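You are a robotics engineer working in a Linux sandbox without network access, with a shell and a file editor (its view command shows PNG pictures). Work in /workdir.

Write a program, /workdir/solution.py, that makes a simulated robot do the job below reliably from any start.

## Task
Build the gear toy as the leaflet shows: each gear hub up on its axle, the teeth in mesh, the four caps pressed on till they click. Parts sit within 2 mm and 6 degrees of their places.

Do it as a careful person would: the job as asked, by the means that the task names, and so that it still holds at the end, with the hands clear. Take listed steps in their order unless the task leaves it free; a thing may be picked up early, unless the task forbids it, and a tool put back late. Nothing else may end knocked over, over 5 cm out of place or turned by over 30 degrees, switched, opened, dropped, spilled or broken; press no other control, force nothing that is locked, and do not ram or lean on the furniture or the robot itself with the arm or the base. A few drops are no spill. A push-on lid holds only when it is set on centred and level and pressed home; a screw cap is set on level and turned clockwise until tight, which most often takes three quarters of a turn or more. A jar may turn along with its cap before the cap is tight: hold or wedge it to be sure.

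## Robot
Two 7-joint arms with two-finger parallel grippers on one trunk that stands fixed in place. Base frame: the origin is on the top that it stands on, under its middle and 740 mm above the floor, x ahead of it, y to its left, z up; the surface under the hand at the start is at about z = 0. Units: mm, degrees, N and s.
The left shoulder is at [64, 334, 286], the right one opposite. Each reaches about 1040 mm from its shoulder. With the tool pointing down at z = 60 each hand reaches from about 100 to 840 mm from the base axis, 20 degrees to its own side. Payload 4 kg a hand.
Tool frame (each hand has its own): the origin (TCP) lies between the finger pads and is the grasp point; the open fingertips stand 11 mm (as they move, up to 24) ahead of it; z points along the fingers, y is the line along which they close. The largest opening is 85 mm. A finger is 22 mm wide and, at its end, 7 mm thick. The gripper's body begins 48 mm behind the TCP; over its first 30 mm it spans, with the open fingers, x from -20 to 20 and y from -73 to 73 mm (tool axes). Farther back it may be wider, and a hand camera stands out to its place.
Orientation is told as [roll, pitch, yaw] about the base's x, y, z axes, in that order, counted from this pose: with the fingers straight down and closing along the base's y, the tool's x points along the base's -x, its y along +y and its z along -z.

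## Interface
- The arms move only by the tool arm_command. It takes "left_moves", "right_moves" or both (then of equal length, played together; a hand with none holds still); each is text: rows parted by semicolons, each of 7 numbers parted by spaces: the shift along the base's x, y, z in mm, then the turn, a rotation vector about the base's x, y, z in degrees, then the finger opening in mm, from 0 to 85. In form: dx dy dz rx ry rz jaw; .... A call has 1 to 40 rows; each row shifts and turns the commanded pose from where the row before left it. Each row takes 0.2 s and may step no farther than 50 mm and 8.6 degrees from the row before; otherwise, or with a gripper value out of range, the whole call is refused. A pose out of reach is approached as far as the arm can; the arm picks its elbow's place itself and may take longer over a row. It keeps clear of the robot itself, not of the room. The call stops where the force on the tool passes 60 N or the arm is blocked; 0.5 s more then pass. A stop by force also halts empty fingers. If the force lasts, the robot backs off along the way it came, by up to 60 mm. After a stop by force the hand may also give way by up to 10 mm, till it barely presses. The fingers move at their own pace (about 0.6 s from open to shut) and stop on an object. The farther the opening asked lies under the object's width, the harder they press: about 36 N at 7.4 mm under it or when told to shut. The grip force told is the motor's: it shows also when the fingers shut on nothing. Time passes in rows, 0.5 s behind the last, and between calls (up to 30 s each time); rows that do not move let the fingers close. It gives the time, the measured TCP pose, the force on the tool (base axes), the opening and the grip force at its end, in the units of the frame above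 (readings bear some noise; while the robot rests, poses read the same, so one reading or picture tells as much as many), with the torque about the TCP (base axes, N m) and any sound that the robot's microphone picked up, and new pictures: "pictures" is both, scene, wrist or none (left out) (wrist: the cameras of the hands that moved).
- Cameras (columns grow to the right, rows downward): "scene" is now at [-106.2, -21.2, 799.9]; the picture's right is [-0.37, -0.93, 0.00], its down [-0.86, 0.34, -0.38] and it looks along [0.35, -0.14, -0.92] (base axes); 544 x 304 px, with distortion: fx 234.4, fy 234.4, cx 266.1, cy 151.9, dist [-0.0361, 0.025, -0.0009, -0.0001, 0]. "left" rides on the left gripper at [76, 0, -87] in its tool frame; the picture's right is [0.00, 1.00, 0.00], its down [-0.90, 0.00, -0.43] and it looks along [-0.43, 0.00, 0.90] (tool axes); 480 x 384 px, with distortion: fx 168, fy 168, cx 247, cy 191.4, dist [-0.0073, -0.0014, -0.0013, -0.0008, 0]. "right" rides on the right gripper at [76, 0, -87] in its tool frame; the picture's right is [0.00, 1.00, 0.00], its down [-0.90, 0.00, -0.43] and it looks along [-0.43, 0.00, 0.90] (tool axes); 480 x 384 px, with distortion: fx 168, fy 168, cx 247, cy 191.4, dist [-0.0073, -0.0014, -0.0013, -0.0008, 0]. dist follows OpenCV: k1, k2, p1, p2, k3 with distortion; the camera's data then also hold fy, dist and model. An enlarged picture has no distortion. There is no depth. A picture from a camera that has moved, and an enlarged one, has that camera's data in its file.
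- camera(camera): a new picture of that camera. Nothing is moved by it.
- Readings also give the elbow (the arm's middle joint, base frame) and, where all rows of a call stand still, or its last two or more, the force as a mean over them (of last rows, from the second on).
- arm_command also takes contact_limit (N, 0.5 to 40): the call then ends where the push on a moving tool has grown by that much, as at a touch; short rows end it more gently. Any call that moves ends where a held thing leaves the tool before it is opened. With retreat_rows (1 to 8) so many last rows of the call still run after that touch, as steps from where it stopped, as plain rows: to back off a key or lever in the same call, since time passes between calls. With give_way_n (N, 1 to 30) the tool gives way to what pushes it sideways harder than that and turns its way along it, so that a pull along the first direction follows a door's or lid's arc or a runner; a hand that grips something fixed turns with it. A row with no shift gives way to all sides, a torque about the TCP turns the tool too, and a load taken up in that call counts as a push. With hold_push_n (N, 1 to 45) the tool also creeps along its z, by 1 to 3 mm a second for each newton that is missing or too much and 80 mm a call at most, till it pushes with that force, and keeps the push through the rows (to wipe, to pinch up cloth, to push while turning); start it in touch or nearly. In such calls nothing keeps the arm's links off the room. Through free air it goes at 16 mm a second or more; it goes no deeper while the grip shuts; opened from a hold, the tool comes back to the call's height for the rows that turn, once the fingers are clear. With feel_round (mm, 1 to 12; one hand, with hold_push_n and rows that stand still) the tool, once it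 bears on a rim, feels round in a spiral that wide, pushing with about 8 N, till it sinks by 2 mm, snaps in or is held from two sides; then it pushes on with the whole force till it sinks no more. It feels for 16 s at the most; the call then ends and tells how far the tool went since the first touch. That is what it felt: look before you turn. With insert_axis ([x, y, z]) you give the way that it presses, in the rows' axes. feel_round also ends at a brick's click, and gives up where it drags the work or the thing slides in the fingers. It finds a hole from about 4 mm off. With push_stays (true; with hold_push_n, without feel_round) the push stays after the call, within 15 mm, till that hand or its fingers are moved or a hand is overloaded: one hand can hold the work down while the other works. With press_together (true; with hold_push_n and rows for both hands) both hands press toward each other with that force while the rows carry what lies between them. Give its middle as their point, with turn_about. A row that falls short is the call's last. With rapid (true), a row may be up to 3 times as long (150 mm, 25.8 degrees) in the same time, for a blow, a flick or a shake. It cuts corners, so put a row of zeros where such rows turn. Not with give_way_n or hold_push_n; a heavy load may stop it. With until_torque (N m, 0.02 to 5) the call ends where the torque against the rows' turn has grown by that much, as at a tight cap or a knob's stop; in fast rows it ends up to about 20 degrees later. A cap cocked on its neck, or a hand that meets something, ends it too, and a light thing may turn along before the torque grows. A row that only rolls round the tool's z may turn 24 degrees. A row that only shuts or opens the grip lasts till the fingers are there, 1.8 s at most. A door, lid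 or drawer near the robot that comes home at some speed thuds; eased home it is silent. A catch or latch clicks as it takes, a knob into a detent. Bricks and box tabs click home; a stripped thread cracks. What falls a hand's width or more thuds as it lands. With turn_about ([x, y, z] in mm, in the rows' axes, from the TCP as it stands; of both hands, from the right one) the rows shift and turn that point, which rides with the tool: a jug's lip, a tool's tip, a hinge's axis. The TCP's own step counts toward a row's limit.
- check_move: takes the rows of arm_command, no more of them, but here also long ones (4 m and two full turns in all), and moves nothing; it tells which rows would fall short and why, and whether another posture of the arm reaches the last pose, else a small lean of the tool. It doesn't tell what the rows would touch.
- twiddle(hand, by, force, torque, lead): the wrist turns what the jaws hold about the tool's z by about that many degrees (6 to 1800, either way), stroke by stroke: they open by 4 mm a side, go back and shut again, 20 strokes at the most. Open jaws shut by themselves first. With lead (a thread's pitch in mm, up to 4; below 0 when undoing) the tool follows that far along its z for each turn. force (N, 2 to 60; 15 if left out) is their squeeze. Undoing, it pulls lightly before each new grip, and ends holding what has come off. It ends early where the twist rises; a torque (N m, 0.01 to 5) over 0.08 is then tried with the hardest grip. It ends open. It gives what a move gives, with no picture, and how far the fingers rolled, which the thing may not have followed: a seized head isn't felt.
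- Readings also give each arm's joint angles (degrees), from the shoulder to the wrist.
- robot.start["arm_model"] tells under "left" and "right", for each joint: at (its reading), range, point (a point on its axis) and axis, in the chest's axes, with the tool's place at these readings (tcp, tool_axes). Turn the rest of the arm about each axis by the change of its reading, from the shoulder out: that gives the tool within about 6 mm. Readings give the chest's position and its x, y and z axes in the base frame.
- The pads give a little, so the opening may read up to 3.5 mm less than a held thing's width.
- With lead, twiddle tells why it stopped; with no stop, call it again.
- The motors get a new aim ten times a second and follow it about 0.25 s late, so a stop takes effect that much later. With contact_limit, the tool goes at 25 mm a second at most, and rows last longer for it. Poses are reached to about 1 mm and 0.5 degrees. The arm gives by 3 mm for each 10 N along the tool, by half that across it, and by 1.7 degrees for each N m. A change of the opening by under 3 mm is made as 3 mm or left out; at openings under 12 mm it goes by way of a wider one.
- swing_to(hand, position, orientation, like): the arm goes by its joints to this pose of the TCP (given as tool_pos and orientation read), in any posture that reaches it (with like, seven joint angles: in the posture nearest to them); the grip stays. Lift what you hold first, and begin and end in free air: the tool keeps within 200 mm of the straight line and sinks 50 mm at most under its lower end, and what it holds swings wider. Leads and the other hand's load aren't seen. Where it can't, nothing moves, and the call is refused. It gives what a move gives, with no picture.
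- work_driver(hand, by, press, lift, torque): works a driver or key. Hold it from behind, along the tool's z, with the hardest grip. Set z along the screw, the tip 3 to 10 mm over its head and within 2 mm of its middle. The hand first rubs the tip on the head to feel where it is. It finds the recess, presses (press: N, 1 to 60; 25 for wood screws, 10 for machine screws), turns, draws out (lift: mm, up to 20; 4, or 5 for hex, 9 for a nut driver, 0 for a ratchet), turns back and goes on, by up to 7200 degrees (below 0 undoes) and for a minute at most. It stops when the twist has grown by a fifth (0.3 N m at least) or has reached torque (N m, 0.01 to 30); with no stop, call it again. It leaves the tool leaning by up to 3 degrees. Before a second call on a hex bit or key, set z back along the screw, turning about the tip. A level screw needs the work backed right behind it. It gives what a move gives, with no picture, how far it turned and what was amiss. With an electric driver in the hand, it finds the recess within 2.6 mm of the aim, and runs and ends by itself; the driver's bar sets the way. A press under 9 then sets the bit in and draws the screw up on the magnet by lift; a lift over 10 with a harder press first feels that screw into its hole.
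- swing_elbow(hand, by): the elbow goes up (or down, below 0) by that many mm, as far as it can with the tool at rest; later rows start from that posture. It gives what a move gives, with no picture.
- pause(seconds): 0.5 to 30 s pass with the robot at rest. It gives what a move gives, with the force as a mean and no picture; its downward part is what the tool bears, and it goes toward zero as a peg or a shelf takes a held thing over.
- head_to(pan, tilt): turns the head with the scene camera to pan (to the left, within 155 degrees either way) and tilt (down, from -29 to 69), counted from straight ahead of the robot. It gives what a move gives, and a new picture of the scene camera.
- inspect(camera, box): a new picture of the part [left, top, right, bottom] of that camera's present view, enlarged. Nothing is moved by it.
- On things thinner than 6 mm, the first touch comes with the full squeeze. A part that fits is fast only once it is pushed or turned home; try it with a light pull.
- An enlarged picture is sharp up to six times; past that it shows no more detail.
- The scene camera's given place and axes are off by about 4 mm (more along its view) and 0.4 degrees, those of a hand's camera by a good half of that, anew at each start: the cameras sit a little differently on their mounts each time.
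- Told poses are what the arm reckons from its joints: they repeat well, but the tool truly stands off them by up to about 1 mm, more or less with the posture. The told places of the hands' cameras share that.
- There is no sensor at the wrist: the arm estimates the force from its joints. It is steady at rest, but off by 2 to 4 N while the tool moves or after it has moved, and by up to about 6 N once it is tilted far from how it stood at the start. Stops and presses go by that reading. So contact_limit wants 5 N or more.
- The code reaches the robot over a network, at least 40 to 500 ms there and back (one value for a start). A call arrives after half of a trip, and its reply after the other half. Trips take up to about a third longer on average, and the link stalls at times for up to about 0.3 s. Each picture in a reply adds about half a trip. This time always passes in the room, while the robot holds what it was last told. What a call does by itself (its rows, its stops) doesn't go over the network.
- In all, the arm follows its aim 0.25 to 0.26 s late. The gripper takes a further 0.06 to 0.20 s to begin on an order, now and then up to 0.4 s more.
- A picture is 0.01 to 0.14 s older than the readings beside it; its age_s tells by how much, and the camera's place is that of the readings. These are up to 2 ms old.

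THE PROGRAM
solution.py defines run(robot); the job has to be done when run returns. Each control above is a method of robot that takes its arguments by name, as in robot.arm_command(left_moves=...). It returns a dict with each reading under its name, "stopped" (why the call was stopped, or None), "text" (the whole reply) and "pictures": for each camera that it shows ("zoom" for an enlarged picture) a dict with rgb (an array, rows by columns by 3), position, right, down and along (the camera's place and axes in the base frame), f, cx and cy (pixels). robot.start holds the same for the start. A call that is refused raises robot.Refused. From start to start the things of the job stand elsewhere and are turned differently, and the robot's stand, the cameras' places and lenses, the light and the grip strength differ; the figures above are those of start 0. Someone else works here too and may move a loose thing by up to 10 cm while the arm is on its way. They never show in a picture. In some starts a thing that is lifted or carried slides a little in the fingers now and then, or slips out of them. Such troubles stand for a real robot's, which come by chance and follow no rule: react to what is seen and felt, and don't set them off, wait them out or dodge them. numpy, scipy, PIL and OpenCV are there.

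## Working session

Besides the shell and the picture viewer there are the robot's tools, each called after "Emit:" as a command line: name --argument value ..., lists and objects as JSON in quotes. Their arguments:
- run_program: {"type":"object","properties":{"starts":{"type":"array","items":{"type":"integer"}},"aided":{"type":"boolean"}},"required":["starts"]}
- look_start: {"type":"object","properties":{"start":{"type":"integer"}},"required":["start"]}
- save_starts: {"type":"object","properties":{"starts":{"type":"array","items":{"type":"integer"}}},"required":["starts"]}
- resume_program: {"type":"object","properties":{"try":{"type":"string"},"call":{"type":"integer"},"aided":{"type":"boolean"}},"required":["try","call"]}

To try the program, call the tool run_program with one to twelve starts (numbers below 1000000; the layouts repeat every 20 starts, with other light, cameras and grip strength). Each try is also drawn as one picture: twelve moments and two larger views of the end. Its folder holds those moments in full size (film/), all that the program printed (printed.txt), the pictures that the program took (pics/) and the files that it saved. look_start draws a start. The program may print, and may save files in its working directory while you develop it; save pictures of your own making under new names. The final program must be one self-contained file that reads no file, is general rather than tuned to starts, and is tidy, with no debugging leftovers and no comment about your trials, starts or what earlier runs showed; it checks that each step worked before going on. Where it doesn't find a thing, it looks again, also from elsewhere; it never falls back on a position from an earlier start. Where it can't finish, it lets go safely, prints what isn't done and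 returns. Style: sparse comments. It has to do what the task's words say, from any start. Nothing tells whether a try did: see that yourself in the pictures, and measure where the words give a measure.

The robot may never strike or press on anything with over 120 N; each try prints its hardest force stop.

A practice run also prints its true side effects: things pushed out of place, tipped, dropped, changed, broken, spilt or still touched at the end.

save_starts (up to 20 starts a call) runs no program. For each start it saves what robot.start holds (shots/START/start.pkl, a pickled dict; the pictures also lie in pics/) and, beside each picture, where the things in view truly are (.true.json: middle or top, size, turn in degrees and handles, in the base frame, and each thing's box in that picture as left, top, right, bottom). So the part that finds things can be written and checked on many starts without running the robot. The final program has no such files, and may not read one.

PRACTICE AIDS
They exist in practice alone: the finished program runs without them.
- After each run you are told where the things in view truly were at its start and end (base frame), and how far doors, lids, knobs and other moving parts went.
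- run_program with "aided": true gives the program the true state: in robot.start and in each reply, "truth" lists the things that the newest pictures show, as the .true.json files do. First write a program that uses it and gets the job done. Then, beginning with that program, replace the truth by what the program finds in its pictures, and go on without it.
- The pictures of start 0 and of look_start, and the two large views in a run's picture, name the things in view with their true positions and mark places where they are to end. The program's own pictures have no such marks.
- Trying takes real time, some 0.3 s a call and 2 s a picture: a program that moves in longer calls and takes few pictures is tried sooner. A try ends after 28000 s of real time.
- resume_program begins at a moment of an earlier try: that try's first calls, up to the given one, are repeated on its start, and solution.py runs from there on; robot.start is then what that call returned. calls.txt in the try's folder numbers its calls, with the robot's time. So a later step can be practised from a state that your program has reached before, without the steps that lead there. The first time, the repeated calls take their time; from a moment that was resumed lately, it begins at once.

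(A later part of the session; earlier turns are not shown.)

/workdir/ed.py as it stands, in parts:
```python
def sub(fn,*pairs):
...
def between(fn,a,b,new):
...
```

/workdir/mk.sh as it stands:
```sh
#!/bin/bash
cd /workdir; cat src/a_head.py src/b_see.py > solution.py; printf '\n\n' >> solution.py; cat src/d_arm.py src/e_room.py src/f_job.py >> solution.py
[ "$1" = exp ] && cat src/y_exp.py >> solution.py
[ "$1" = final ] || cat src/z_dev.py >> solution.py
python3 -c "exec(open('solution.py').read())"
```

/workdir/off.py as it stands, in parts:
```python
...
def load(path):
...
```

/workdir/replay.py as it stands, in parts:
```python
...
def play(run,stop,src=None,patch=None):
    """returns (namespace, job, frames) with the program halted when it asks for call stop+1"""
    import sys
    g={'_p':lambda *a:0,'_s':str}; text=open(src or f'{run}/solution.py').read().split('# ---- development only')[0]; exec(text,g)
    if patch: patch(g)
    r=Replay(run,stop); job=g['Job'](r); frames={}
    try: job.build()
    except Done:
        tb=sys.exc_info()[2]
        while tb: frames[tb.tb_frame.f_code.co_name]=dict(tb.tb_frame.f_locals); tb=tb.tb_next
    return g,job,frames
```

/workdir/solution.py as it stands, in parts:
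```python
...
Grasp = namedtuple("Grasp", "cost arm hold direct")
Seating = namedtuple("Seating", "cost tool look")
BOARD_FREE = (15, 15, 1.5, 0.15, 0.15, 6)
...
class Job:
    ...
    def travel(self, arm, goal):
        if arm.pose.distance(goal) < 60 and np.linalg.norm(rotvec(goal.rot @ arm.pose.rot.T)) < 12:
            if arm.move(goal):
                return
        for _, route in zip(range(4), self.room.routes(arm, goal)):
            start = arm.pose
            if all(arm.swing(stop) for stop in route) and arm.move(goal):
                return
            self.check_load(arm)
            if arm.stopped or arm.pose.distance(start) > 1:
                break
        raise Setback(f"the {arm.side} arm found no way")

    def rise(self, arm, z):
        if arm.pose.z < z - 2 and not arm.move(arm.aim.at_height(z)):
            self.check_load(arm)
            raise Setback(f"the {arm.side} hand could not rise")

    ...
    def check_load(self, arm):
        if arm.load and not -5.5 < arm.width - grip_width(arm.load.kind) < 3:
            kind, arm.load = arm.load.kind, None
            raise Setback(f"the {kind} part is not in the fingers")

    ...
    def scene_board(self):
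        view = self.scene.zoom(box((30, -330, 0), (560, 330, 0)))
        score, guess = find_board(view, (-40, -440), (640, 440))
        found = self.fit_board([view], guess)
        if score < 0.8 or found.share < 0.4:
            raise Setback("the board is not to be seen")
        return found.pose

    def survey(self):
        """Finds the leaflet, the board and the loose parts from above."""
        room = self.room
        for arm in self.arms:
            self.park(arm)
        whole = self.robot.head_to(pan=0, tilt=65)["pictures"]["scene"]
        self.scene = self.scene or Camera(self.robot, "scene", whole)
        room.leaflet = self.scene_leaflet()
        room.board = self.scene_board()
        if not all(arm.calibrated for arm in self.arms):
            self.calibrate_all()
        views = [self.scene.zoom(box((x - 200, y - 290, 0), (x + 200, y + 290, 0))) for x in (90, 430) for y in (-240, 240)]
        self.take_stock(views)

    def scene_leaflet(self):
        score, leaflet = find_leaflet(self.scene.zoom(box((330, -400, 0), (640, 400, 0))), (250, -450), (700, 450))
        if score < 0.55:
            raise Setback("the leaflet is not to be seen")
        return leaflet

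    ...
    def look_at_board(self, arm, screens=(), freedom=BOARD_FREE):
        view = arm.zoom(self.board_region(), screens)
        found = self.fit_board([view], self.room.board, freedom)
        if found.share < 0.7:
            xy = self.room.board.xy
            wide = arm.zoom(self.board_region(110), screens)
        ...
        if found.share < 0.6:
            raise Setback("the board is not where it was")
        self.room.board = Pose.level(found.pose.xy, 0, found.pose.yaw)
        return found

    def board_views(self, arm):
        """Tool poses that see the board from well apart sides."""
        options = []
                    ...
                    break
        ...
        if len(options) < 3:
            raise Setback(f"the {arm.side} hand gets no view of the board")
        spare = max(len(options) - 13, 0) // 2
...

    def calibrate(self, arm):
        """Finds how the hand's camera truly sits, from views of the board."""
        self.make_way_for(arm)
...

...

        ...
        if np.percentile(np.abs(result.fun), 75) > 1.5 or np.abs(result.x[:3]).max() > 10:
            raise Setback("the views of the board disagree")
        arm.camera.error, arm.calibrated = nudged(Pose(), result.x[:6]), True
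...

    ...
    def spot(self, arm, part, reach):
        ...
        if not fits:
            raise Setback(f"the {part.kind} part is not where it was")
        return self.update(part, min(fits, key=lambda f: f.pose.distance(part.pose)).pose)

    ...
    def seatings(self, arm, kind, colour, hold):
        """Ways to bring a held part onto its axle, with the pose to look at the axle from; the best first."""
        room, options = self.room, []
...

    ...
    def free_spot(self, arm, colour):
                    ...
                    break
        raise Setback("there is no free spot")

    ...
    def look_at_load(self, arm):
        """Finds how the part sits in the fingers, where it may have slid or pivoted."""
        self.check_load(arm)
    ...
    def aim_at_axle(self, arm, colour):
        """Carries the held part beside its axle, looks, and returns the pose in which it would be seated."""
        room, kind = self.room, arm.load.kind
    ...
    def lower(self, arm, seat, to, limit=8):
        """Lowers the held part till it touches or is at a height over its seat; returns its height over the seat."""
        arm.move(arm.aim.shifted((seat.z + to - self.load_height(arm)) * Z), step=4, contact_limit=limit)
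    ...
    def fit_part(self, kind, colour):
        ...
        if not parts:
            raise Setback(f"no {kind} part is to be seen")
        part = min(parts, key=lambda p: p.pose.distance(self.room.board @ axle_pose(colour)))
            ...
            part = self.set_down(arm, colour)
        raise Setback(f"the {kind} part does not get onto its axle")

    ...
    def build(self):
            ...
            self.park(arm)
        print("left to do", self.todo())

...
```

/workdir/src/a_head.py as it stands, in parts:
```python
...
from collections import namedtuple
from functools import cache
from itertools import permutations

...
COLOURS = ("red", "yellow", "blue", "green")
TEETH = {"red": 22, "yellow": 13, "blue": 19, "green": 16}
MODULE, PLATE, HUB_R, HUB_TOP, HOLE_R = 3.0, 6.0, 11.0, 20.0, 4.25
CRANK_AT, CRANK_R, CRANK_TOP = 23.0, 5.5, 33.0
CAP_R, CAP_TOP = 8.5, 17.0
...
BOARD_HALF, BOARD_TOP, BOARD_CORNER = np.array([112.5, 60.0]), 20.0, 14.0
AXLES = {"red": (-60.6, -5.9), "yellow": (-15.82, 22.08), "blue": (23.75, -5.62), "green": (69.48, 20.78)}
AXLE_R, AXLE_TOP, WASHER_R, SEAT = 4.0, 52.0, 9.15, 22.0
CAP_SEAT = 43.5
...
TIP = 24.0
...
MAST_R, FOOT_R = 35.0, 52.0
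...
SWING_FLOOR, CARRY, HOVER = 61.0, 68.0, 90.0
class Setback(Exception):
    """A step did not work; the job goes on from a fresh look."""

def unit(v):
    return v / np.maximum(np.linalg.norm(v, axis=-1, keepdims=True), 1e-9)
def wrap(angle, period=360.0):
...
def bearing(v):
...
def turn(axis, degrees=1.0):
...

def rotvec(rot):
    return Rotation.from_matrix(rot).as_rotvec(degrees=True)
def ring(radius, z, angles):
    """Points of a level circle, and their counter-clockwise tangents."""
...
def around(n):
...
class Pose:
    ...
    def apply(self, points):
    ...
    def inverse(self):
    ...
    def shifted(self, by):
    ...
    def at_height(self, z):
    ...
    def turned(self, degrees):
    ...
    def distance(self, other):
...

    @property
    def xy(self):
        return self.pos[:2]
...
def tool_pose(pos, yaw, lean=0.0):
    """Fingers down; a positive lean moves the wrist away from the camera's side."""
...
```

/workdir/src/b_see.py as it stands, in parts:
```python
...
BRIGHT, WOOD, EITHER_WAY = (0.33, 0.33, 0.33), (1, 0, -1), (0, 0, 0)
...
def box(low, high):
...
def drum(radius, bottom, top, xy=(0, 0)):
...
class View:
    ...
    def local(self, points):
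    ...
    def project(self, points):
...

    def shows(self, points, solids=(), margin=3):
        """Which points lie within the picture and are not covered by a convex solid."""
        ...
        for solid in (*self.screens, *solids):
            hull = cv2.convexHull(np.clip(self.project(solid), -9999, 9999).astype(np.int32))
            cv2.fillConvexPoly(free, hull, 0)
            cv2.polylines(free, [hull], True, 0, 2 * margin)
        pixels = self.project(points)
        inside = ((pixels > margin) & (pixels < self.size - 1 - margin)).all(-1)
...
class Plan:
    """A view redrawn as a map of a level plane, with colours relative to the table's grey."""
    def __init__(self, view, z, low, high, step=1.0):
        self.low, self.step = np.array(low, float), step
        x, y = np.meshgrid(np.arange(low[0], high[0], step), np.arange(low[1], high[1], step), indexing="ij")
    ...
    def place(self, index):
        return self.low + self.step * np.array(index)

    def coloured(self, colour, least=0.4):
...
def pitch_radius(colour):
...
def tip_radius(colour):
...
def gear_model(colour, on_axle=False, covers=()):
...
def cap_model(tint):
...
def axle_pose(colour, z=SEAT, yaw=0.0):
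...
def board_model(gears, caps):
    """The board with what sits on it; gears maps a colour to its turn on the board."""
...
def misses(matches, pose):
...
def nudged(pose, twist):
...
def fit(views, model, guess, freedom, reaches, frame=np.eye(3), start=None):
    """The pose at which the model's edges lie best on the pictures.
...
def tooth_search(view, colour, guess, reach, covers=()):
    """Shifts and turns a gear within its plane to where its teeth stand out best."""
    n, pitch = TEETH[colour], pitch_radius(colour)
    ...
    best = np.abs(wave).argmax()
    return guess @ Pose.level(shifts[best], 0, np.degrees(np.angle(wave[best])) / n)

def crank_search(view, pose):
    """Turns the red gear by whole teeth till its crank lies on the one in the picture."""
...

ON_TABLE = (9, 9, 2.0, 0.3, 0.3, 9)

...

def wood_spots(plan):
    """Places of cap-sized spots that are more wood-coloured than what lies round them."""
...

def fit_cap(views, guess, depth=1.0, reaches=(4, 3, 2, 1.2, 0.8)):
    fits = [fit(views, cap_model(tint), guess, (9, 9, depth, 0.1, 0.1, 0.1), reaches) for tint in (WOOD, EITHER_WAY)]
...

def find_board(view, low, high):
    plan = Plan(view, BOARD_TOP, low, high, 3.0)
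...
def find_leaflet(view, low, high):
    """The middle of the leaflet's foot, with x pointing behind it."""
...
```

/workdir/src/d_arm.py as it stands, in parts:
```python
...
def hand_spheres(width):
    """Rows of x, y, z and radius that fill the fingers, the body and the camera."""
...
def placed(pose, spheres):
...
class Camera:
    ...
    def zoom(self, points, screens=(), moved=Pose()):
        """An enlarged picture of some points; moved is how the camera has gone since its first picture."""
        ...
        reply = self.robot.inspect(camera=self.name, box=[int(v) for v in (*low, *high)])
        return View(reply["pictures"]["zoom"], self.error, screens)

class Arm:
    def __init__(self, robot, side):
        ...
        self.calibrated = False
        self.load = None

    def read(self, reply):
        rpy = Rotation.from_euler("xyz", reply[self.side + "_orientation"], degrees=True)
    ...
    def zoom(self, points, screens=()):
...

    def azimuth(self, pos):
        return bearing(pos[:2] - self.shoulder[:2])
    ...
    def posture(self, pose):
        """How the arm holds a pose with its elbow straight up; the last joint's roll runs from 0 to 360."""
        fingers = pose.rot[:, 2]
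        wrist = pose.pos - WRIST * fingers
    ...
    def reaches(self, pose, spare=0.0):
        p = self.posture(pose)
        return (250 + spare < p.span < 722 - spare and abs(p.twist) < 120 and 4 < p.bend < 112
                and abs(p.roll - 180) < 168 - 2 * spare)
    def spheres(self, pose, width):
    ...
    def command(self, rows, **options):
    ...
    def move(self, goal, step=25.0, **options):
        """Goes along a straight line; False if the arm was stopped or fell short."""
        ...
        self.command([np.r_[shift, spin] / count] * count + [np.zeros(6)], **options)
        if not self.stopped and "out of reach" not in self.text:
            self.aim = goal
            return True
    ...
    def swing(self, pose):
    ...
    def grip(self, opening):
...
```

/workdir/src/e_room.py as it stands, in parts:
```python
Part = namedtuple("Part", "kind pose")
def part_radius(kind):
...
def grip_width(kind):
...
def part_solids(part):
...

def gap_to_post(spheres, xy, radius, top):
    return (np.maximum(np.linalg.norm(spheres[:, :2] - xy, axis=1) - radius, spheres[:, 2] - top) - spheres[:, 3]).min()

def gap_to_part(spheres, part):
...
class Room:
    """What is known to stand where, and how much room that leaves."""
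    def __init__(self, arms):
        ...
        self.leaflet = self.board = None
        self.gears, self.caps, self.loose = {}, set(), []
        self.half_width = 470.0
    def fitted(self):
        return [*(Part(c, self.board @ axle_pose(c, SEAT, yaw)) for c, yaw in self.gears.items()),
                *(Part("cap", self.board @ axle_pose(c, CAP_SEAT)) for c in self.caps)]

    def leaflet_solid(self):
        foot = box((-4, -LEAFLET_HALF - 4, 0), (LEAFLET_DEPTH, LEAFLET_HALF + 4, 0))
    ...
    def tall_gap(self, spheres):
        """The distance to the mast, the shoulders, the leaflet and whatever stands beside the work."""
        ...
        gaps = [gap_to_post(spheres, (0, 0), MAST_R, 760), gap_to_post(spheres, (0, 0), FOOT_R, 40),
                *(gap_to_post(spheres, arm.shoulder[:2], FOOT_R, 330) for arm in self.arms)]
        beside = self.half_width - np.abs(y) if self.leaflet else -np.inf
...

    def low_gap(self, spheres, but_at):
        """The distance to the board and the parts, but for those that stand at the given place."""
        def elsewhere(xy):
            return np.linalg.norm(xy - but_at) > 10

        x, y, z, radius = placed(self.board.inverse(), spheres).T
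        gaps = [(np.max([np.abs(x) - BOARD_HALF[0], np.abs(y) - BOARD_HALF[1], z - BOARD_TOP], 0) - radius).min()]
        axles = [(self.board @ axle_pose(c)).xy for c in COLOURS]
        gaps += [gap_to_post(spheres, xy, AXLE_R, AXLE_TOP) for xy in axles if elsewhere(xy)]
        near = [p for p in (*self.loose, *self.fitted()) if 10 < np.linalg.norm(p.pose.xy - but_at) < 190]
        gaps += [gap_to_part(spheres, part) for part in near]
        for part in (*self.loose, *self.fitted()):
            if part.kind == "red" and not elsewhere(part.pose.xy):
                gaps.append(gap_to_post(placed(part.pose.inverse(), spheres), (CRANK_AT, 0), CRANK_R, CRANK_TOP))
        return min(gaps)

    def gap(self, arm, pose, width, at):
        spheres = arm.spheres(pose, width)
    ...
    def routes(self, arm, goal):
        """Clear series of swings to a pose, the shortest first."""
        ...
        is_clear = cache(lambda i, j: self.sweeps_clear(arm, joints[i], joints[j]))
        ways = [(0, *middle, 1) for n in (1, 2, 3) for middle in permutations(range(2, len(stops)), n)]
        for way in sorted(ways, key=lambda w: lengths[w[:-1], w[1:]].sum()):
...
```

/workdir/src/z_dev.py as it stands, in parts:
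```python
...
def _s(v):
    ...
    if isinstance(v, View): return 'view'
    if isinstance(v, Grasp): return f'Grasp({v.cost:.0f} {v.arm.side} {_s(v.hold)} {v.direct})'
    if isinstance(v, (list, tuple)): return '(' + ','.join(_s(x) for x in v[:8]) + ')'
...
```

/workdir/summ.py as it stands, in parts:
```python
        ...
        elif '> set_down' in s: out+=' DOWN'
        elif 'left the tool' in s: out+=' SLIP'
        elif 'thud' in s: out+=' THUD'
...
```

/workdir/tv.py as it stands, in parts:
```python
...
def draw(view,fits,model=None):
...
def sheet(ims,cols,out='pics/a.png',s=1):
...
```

View /workdir/pics/a.png

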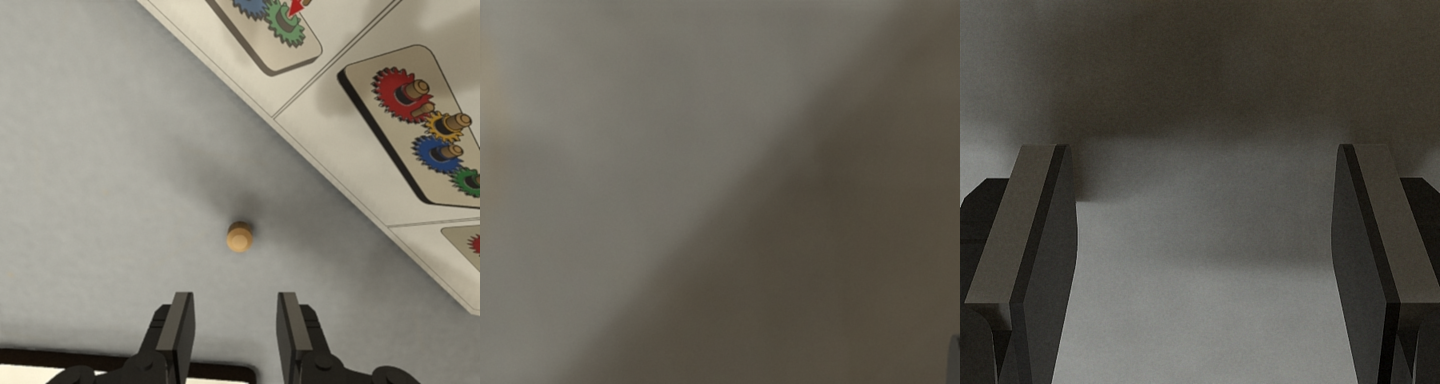

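```bash
cd /workdir && cat > t7.py <<'EOF'
from replay import *
import tv, cv2, sys
np.set_printoptions(precision=2,suppress=True)
rec=[]
def patch(g):
    f=g['fit']
    def ff(views,model,*a,**k):
        x=f(views,model,*a,**k); rec.append((views,x,model,g['R'].n)); return x
    g['fit']=ff
n0,n1=int(sys.argv[2]),int(sys.argv[3])
g,job,fr=play(sys.argv[1],n1,patch=patch,src=sys.argv[4] if len(sys.argv)>4 else None)
ims=[]
for views,x,m,n in rec:
    if n<n0: continue
    print(n,x.pose.pos,round(x.pose.yaw,1),round(x.pose.tilt,1),round(x.share,2),views[-1].f,[(len(m.points),m.tried) for m in x.matches])
    v=views[-1]; im=tv.draw(v,[x]); c=v.project(x.pose.apply((0,0,10)))
    pts=np.vstack([v.project(x.pose.apply(m.points)) for m in x.matches if m.view is v]+[c[None]]); h=max(np.abs(pts-c).max()*1.3,25)
    im=cv2.warpAffine(im,np.array([[150/h,0,150-c[0]*150/h],[0,150/h,150-c[1]*150/h]]),(300,300))
    ims.append(im)
tv.sheet(ims[:10],5)
EOF
sed -i "s/r=Replay(run,stop); job/r=g['R']=Replay(run,stop); job/" replay.py; python3 t7.py runs/014_start3 182 182
```

```text
Setback: the cap part is not where it was
182 [400.19 -13.     0.01] -0.0 0.0 0.05 315.6 [(5, 42)]
182 [401.69 -13.32  -0.14] -0.0 0.0 0.28 315.6 [(14, 40)]
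```

View /workdir/pics/a.png

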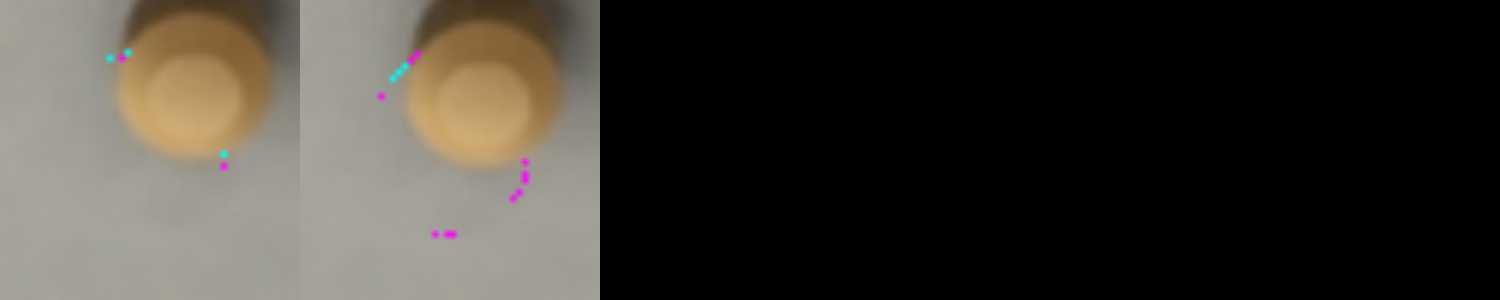

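```bash
cd /workdir && cp -r src src_v2 && python3 - <<'EOF'
exec(open('ed.py').read())
sub('src/a_head.py',
('''def unit(v):''','''class NoWay(Setback):
    """An arm does not get to a pose; other poses may do."""


def unit(v):'''),
('''def rotvec(rot):''','''def tipped(heading, degrees):
    """The rotation that leans the vertical toward a heading."""
    return turn(turn(Z, heading)[:, 1], degrees)


def rotvec(rot):'''),
('''    @property
    def xy(self):''','''    def angle(self, other):
        return np.linalg.norm(rotvec(self.rot @ other.rot.T))

    @property
    def axis(self):
        return self.rot[:, 2]

    @property
    def xy(self):'''),
("MODULE, PLATE, HUB_R, HUB_TOP, HOLE_R = 3.0, 6.0, 11.0, 20.0, 4.25","MODULE, PLATE, HUB_R, HUB_TOP, HOLE_R, HUB_FLATS = 3.0, 6.0, 11.0, 20.0, 4.25, 16"))
f='src/b_see.py'
sub(f,
("""            hull = cv2.convexHull(np.clip(self.project(solid), -9999, 9999).astype(np.int32))
            cv2.fillConvexPoly(free, hull, 0)
            cv2.polylines(free, [hull], True, 0, 2 * margin)
""","""            ahead = self.cut(solid)
            if len(ahead):
                hull = cv2.convexHull(self.project(ahead).astype(np.int32))
                cv2.fillConvexPoly(free, hull, 0)
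                cv2.polylines(free, [hull], True, 0, 2 * margin)
"""),
("""    def shows(self, points""",'''    def cut(self, solid):
        """The piece of a convex solid that lies ahead of the camera."""
        depth = self.local(solid)[:, 2] - 20
        ahead, behind = solid[depth > 0], solid[depth <= 0]
        share = depth[depth > 0, None] / (depth[depth > 0, None] - depth[depth <= 0])
        return np.vstack([ahead, *(ahead[:, None] + share[..., None] * (behind - ahead[:, None]))])

    def in_line(self, point, z):
        """Where the line of sight through a point is at a given height."""
        return point + (point - self.pose.pos) * (z - point[2]) / (point[2] - self.pose.z)

    def shows(self, points'''),
("self.low, self.step = np.array(low, float), step","self.low, self.step, self.z = np.array(low, float), step, z"),
("return self.low + self.step * np.array(index)","return np.r_[self.low + self.step * np.array(index), self.z]"),
("its teeth stand out best.","its teeth stand out best; also tells how well."),
("    return guess @ Pose.level(shifts[best], 0, np.degrees(np.angle(wave[best])) / n)","    return guess @ Pose.level(shifts[best], 0, np.degrees(np.angle(wave[best])) / n), abs(wave[best])"))
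between(f,"ON_TABLE = ","def wood_spots",'''ON_TABLE, TUMBLED = (9, 9, 2.0, 0.3, 0.3, 9), (9, 9, 15, 10, 10, 9)


def fit_gear(view, colour, guess, reach, freedom=ON_TABLE, on_axle=False, covers=(), held_by=None):
    pose = tooth_search(view, colour, guess, reach, covers)[0]
    if colour == "red" and not held_by:
        pose = crank_search(view, pose)
    return fit([view], gear_model(colour, on_axle, covers), pose, freedom, (2.0, 1.2, 0.8, 0.6), (held_by or pose).rot)


def best_of(fits):
    return max(fits, key=lambda f: f.share)


def fit_tumbled_gear(view, colour, spot):
    """Tries a gear at many slopes and heights on the line of sight through a spot."""
    slopes = [np.eye(3)] + [tipped(heading, slope) for slope in range(12, 61, 12) for heading in range(0, 360, 30)]
    starts = [tooth_search(view, colour, Pose(view.in_line(spot, z) - PLATE * rot[:, 2], rot), 12)
              for z in (14, 36) for rot in slopes]
    starts.sort(key=lambda start: -start[1])
    rough = [fit_gear(view, colour, pose, 1, TUMBLED) for pose, _ in starts[:10]]
    return best_of(fit_gear(view, colour, f.pose, 1, TUMBLED) for f in rough)


def colour_spots(plan, colour):
    area = np.pi * pitch_radius(colour) ** 2
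    mask = cv2.morphologyEx(plan.coloured(colour).astype(np.uint8), cv2.MORPH_CLOSE, np.ones((7, 7)))
    _, _, stats, centres = cv2.connectedComponentsWithStats(mask)
    sizes = stats[1:, 4] * plan.step ** 2
    return [plan.place(centre[::-1]) for size, centre in zip(sizes, centres[1:]) if 0.25 * area < size < 2.4 * area]


''')
between(f,"def fit_cap(","def find_board",'''def spots_of(plan, kind):
    return wood_spots(plan) if kind == "cap" else colour_spots(plan, kind)


def fit_cap(views, guess, depth=1.0, reaches=(4, 3, 2, 1.2, 0.8)):
    turns = (3, 3, 15) if 5 < guess.tilt < 175 else (0.1, 0.1, 0.1)
    fits = [fit(views, cap_model(tint), guess, (9, 9, depth, *turns), reaches) for tint in (WOOD, EITHER_WAY)]
    return fits[1] if fits[1].share > fits[0].share + 0.1 else fits[0]


def fit_tumbled_cap(view, spot, floors):
    """Tries a cap upright, lying every way and upside down, on floors of given heights."""
    turns = [np.eye(3), *(tipped(heading, 90) for heading in range(0, 360, 30)), tipped(0, 180)]
    starts = [Pose(view.in_line(spot, floor + CAP_R) - CAP_R * rot[:, 2], rot) for floor in floors for rot in turns]
    return best_of(fit_cap([view], start, 1.5, (6, 4, 3, 2, 1.2, 0.8)) for start in starts)


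def fit_upright(view, kind, spot):
    if kind == "cap":
        return fit_cap([view], Pose.level(spot), reaches=(6, 4, 3, 2, 1.2, 0.8))
    return fit_gear(view, kind, Pose.level(spot), 9)


''')
f='src/d_arm.py'
sub(f,("        self.load = None\n","        self.load = None\n        self.barred = []\n"),
("""        p = self.posture(pose)
        return (250""","""        if any(np.linalg.norm(pose.xy - bar.xy) < 30 and pose.axis @ bar.axis > 0.994 and pose.angle(bar) < 40
               for bar in self.barred):
            return False
        p = self.posture(pose)
        return (250"""),
("fingers = pose.rot[:, 2]","fingers = pose.axis"),
("""        if not self.stopped and "out of reach" not in self.text:
""","""        if not self.stopped and self.pose.distance(goal) < 3 + 0.4 * np.linalg.norm(self.force):
"""))
f='src/e_room.py'
sub(f,("""def gap_to_post(""",'''def middle(part):
    return part.pose.apply(CAP_R * Z)


def is_lying(part):
    return part.kind == "cap" and 45 < part.pose.tilt < 135


def footing(part):
    """The frame in which a part is gripped; it turns only with parts that have to be gripped a certain way."""
    pose = part.pose
    if part.kind == "cap":
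        pose = Pose.level(middle(part), middle(part)[2] - CAP_R, bearing(pose.axis) * is_lying(part))
    elif pose.tilt < 4:
        pose = Pose.level(pose.xy, pose.z, pose.yaw * (part.kind == "red"))
    elif part.kind != "red":
        pose = Pose(pose.pos, tipped(bearing(pose.axis), pose.tilt))
    return pose.at_height(0) if pose.z < 4 and pose.tilt < 4 else pose


def gap_to_post('''),
("self.gears, self.caps, self.loose = {}, set(), []","self.gears, self.caps, self.home, self.loose = {}, set(), set(), []"),
("""    def leaflet_solid(self):""",'''    def axle_solids(self):
        return [self.board.apply(drum(AXLE_R + 1, SEAT, AXLE_TOP, xy)) for xy in AXLES.values()]

    def screens(self):
        """All that is known to hide loose parts, or to look like one."""
        washers = [self.board.apply(drum(WASHER_R, BOARD_TOP, SEAT, xy)) for xy in AXLES.values()]
        return [self.leaflet_solid(), *washers, *self.axle_solids(), *(s for p in self.fitted() for s in part_solids(p))]

    def missing(self):
        kinds = [c for c in COLOURS if c not in self.gears] + ["cap"] * (4 - len(self.caps))
        for part in self.loose:
            if part.kind in kinds:
                kinds.remove(part.kind)
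        return kinds

    def floors(self, point):
        """The heights of what a cap near a point may rest on."""
        beyond = (np.abs(self.board.inverse().apply(point)[:2]) - BOARD_HALF).max()
        gears = [p.pose.z + PLATE for p in (*self.loose, *self.fitted())
                 if p.kind != "cap" and np.linalg.norm(p.pose.xy - point[:2]) < tip_radius(p.kind) + 12]
        return {*[0.0] * (beyond > -8), *[BOARD_TOP] * (beyond < 20), *np.round(gears)}

    def leaflet_solid(self):'''),
("*(gap_to_post(spheres, arm.shoulder[:2], FOOT_R, 330) for arm in self.arms)]","*(gap_to_post(spheres, arm.shoulder[:2], FOOT_R, 330) for arm in self.arms),\n                *(gap_to_post(spheres[z > 100], arm.shoulder[:2], FOOT_R + 15, 345) for arm in self.arms)]"),
("    return (np.maximum(np.linalg.norm(spheres[:, :2] - xy, axis=1) - radius, spheres[:, 2] - top) - spheres[:, 3]).min()",
"    beside, above = np.linalg.norm(spheres[:, :2] - xy, axis=1) - radius, spheres[:, 2] - top\n    return (np.maximum(beside, above) - spheres[:, 3]).min(initial=np.inf)"),
("""    def low_gap(self, spheres, but_at):
        \"\"\"The distance to the board and the parts, but for those that stand at the given place.\"\"\"
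        def elsewhere(xy):
            return np.linalg.norm(xy - but_at) > 10

""","""    def low_gap(self, spheres, but_at):
        \"\"\"The distance to the board and the parts, but for those that stand at the given place.\"\"\"
"""),
("for xy in axles if elsewhere(xy)]","for xy in axles if np.linalg.norm(xy - but_at) > 3]"),
("""        near = [p for p in (*self.loose, *self.fitted()) if 10 < np.linalg.norm(p.pose.xy - but_at) < 190]
        gaps += [gap_to_part(spheres, part) for part in near]
        for part in (*self.loose, *self.fitted()):
            if part.kind == "red" and not elsewhere(part.pose.xy):
""","""        for part in (*self.loose, *self.fitted()):
            away = np.linalg.norm(footing(part).xy - but_at)
            if 6 < away < 260:
                gaps.append(gap_to_part(spheres, part))
            elif away <= 6 and part.kind == "red":
"""))
EOF
cat > src/f_job.py <<'EOF'
Grasp = namedtuple("Grasp", "cost arm hold regrips")
Seating = namedtuple("Seating", "cost tool look")
BOARD_FREE = (15, 15, 1.5, 0.15, 0.15, 6)


def hold_on(kind, yaw, lean=0.0):
    """The tool's pose relative to the footing of a part that it holds."""
    tool = tool_pose((0, 0, 0), yaw, lean)
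    slope = np.sin(np.radians(lean))
    lowest = 2.5 if kind == "cap" else PLATE + 2
    tips = turn(Z, yaw) @ (-8 * slope, 0, lowest + 11 * abs(slope))
    return tool.shifted(tips - TIP * tool.axis)


def grip_yaws(part):
    """A hub creeps round in the fingers till they lie on two of its flats; on the red gear the crank marks those."""
    if is_lying(part):
        return 0, 180, -12, 12, 168, 192
    return np.degrees(around(HUB_FLATS * (1 if part.kind == "red" else 2)))


def opening_for(kind):
    return grip_width(kind) + 18


def region(pose, radius, top=25.0):
    return pose.apply(drum(radius, 0, top))


class Job:
    def __init__(self, robot):
        self.robot = robot
        self.arms = [Arm(robot, side) for side in ("left", "right")]
        self.room = Room(self.arms)
        self.scene = None
        self.lost_at = None

    # Getting about

    def travel(self, arm, goal):
        if arm.pose.distance(goal) < 60 and arm.pose.angle(goal) < 12 and arm.move(goal):
            return
        for _, route in zip(range(4), self.room.routes(arm, goal)):
            start = arm.pose
            if all(arm.swing(stop) for stop in route) and arm.move(goal):
                return
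            self.check_load(arm)
            if arm.stopped or arm.pose.distance(start) > 1:
                break
        arm.barred.append(goal)
        raise NoWay(f"the {arm.side} arm found no way")

    def rise(self, arm, z):
        if arm.pose.z < z - 2 and not arm.move(arm.aim.at_height(z)):
            self.check_load(arm)
            raise Setback(f"the {arm.side} hand could not rise")

    def lift(self, arm):
        self.rise(arm, arm.aim.z + CARRY - min(solid[:, 2].min() for solid in part_solids(arm.held())))

    def park(self, arm):
        spot = arm.shoulder + turn(Z, 35 * arm.outward) @ (420, 0, 0)
        goal = arm.upright((*spot[:2], 340), 180 + 90 * arm.outward)
        if arm.pose.distance(goal) > 5:
            self.rise(arm, 110 if self.room.leaflet else 345)
            self.travel(arm, goal)

    def make_way_for(self, arm):
        self.park(self.arms[arm is self.arms[0]])

    def check_load(self, arm):
        if arm.load and ("left the tool" in arm.text or not -5.5 < arm.width - grip_width(arm.load.kind) < 3):
            kind, arm.load, self.lost_at = arm.load.kind, None, arm.pose.xy
            raise Setback(f"the {kind} part is not in the fingers")

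    # Looking

    def board_region(self, margin=8.0):
        return self.room.board.apply(box((*(-BOARD_HALF - margin), BOARD_TOP), (*(BOARD_HALF + margin), 40)))

    def fit_board(self, view, guess, freedom=BOARD_FREE):
        return fit([view], board_model(self.room.gears, self.room.caps), guess, freedom, (10, 6, 3, 1.5, 1, 0.7))

    def scene_board(self):
        view = self.scene.zoom(box((30, -330, 0), (560, 330, 0)))
        score, guess = find_board(view, (-40, -440), (640, 440))
        found = self.fit_board(view, guess)
        if score < 0.8 or found.share < 0.4:
            raise Setback("the board is not to be seen")
        return found.pose

    def scene_leaflet(self):
        score, leaflet = find_leaflet(self.scene.zoom(box((330, -400, 0), (640, 400, 0))), (250, -450), (700, 450))
        if score < 0.55:
            raise Setback("the leaflet is not to be seen")
        return leaflet

    def survey(self):
        """Finds the leaflet, the board and the loose parts from above."""
        room = self.room
        for arm in self.arms:
            self.park(arm)
        whole = self.robot.head_to(pan=0, tilt=65)["pictures"]["scene"]
        self.scene = self.scene or Camera(self.robot, "scene", whole)
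        room.leaflet = self.scene_leaflet()
        room.board = self.scene_board()
        if not all(arm.calibrated for arm in self.arms):
            self.calibrate_all()
        self.take_stock([self.scene.zoom(box((x - 200, y - 290, 0), (x + 200, y + 290, 0)), room.screens())
                         for x in (90, 430) for y in (-240, 240)])
        if room.missing() and self.lost_at is not None:
            self.inspect_axle(self.face_board(), self.todo()[0])
        self.search()

    def take_stock(self, views):
        room, found = self.room, []
        room.loose = []
        for view in views:
            plan = Plan(view, 8, (-100, -560), (660, 560))
            found += [(kind, fit_upright(view, kind, spot)) for kind in set(room.missing()) for spot in spots_of(plan, kind)]
        for kind, f in sorted(found, key=lambda item: (item[0] == "cap", -item[1].share)):
            apart = all(f.pose.distance(p.pose) > part_radius(p.kind) + 5 for p in room.loose)
            if f.share > 0.6 and apart and kind in room.missing() and room.floors(f.pose.pos) != {BOARD_TOP}:
                room.loose.append(Part(kind, f.pose))
        room.half_width = max([470, *(abs(p.pose.pos[1]) + 85 for p in room.loose)])

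    def lookout(self, xy):
        """An arm and a pose from which it has a free view of a place on the table."""
        options = []
        for arm in self.arms:
            for yaw in range(0, 360, 30):
                for back in (40, 80, 130):
                    pose = tool_pose(np.r_[xy, 170] - turn(Z, yaw)[:, 0] * back, yaw)
                    if arm.reaches(pose, 8) and self.room.tall_gap(arm.spheres(pose, 85)) > 12:
                        options.append((back + abs(arm.posture(pose).roll - 180) / 10 - arm.outward * xy[1] / 10, arm, pose))
        return min(options, key=lambda option: option[0])[1:] if options else None

    def search(self):
        """Looks with the hands' cameras for the parts that the head does not see."""
        room = self.room
        places = [np.array([x, y]) for x, y in ((160, 350), (160, -350), (380, 300), (380, -300), (150, 120), (150, -120), (370, 0))]
        if self.lost_at is not None:
            places = sorted([self.lost_at, *places], key=lambda xy: np.linalg.norm(xy - self.lost_at))
        for xy in places:
            lookout = room.missing() and self.lookout(xy)
            if not lookout:
                continue
            arm, pose = lookout
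            with suppress(NoWay):
                self.make_way_for(arm)
                self.travel(arm, pose)
                arm.grip(85)
                for part in self.scan(arm, set(room.missing()), xy, 160):
                    if part.kind in room.missing() and all(np.linalg.norm(middle(p) - middle(part)) > 14 for p in room.loose):
                        room.loose.append(part)
        self.lost_at = None

    def scan(self, arm, kinds, xy, reach):
        """Yields the loose parts that a hand's camera sees near a place, however they lie; the nearest first."""
        screens = self.room.screens()
        view = arm.zoom(region(Pose.level(xy), reach), screens)
        plan = Plan(view, 8, xy - reach - 20, xy + reach + 20)
        spots = [(kind, spot) for kind in kinds for spot in spots_of(plan, kind)]
        for kind, spot in sorted(spots, key=lambda item: np.linalg.norm(item[1][:2] - xy))[:6]:
            found = self.identify(arm, kind, spot, screens)
            if found.share > 0.65:
                yield Part(kind, found.pose)

    def identify(self, arm, kind, spot, screens):
        view = arm.zoom(region(Pose.level(spot), part_radius(kind) + 16), screens)
        floors, found = self.room.floors(spot), fit_upright(view, kind, spot)
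        if found.share > 0.9 and (floors == {0} or kind != "cap") and found.pose.z < 4 and found.pose.tilt < 2:
            return found
        return fit_tumbled_cap(view, spot, floors) if kind == "cap" else fit_tumbled_gear(view, kind, spot)

    def spot(self, arm, part):
        """Looks afresh for a loose part, which may have been moved."""
        others = [middle(p) for p in self.room.loose if p is not part and p.kind == part.kind]
        for seen in self.scan(arm, [part.kind], middle(part)[:2], 110 + part_radius(part.kind)):
            if all(np.linalg.norm(middle(seen) - other) > 12 for other in others):
                return self.update(part, seen.pose)
        raise Setback(f"the {part.kind} part is not where it was")

    def update(self, part, pose):
        moved = Part(part.kind, pose)
        self.room.loose = [moved if p is part else p for p in self.room.loose]
        return moved

    def measure(self, arm, part, earlier=()):
        base = footing(part)
        view = arm.zoom(region(base, part_radius(part.kind) + 6, 20))
        if part.kind == "cap":
            return fit_cap([*earlier, view], part.pose, 1.5, (3, 2, 1.2, 0.8, 0.5))
        return fit_gear(view, part.kind, part.pose, 4, (9, 9, 3, 2, 2, 9), covers=self.room.axle_solids())

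    def look_at_board(self, arm, freedom=BOARD_FREE):
        screens = part_solids(arm.held()) if arm.load else ()
        found = self.fit_board(arm.zoom(self.board_region(), screens), self.room.board, freedom)
        if found.share < 0.7:
            xy = self.room.board.xy
            wide = arm.zoom(self.board_region(110), screens)
            self.room.board = self.fit_board(wide, find_board(wide, xy - 260, xy + 260)[1], freedom).pose
            found = self.fit_board(arm.zoom(self.board_region(), screens), self.room.board, freedom)
        if found.share < 0.6:
            raise Setback("the board is not where it was")
        self.room.board = Pose.level(found.pose.xy, 0, found.pose.yaw)
        return found

    def board_views(self, arm):
        """Tool poses that see the board from well apart sides."""
        options = []
        for yaw in range(0, 360, 15):
            for back in (60, 20, 100):
                pose = tool_pose(self.room.board.pos + turn(Z, yaw) @ (-back, 0, 125), yaw)
                if arm.reaches(pose, 8) and self.room.tall_gap(arm.spheres(pose, arm.width)) > 12:
                    options.append(pose)
                    break
        options.sort(key=lambda pose: arm.posture(pose).roll)
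        if len(options) < 3:
            raise Setback(f"the {arm.side} hand gets no view of the board")
        spare = max(len(options) - 13, 0) // 2
        return [options[i] for i in (spare, len(options) // 2, -1 - spare)][::-int(arm.outward)]

    def face_board(self):
        arm = min(self.arms, key=lambda arm: arm.pose.z)
        self.make_way_for(arm)
        self.travel(arm, self.board_views(arm)[1])
        arm.grip(85)
        self.look_at_board(arm)
        return arm

    def calibrate(self, arm):
        """Finds how the hand's camera truly sits, from views of the board."""
        self.make_way_for(arm)
        arm.camera.error, matches = Pose(), []
        for pose in self.board_views(arm):
            self.travel(arm, pose)
            matches += self.look_at_board(arm, (15, 15, 8, 0.6, 0.6, 6)).matches

        def residuals(x):
            board = Pose.level(x[6:8], 0, x[8])
            for m in matches:
                m.view.pose = m.view.told @ nudged(Pose(), x[:6])
            return np.concatenate([*(misses(m, board) for m in matches), x[:3] / 4, x[3:6] / 0.4])

        guess = np.r_[np.zeros(6), self.room.board.xy, self.room.board.yaw]
        result = least_squares(residuals, guess, loss="soft_l1", f_scale=0.5, x_scale=np.r_[1, 1, 1, .2, .2, .2, 1, 1, .2])
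        if np.percentile(np.abs(result.fun), 75) > 1.5 or np.abs(result.x[:3]).max() > 10:
            raise Setback("the views of the board disagree")
        arm.camera.error, arm.calibrated = nudged(Pose(), result.x[:6]), True
        self.room.board = Pose.level(result.x[6:8], 0, result.x[8])
        self.park(arm)

    def calibrate_all(self):
        for arm in self.arms:
            if not arm.calibrated:
                self.calibrate(arm)
        seen, camera = self.scene_board(), self.scene.whole.pose
        if seen.distance(self.room.board) < 25:
            self.scene.error = Pose(camera.rot.T @ (self.room.board.pos - seen.pos))
            self.room.leaflet = self.scene_leaflet()

    def look_at_load(self, arm):
        """Finds how the part sits in the fingers, where it may have slid or pivoted."""
        self.check_load(arm)
        kind, guess = arm.held()
        view = arm.zoom(region(guess, part_radius(kind) + 8, 20))
        pads, fits = arm.pose @ Pose((TIP - 6) * Z), []
        for pivot in (0, 8, -8, 16, -16, 24, -24):
            start = pads @ Pose(rot=turn(Y, pivot)) @ pads.inverse() @ guess
            if kind == "cap":
                fits.append(fit([view], cap_model(EITHER_WAY), start, (0.3, 1, 4, 0.1, 2, 0.1), (3, 2, 1.2, 0.8, 0.5), pads.rot))
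            else:
                fits.append(fit_gear(view, kind, start, 3, (3, 1, 3, 1, 8, 3), held_by=pads))
            if fits[-1].share > 0.75:
                break
        found = best_of(fits)
        if found.share > 0.5:
            arm.load = Part(kind, arm.pose.inverse() @ found.pose)
        return found

    def look_at_gear(self, arm, colour, board, freedom):
        """The fit of a gear on its axle."""
        room = self.room
        seat = board @ axle_pose(colour, SEAT, room.gears.get(colour, 0))
        view = arm.zoom(region(seat, tip_radius(colour) + 5, 38), part_solids(arm.held()) if arm.load else ())
        covers = room.axle_solids() + [s for p in room.fitted() if p.kind == "cap" for s in part_solids(p)]
        return best_of(fit_gear(view, colour, seat.shifted(z * Z), 1, freedom, True, covers) for z in (0, PLATE))

    def inspect_axle(self, arm, colour):
        """Notes what sits on an axle, and how well."""
        room = self.room
        gear = self.look_at_gear(arm, colour, room.board, (2, 2, 4, 1, 1, 9))
        on_axle = gear.share > 0.6 and np.linalg.norm(gear.pose.xy - (room.board @ axle_pose(colour)).xy) < 3.5
        if on_axle and gear.pose.z < SEAT + 3 and gear.pose.tilt < 3:
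            room.gears[colour] = wrap(gear.pose.yaw - room.board.yaw)
        elif colour not in room.gears and on_axle:
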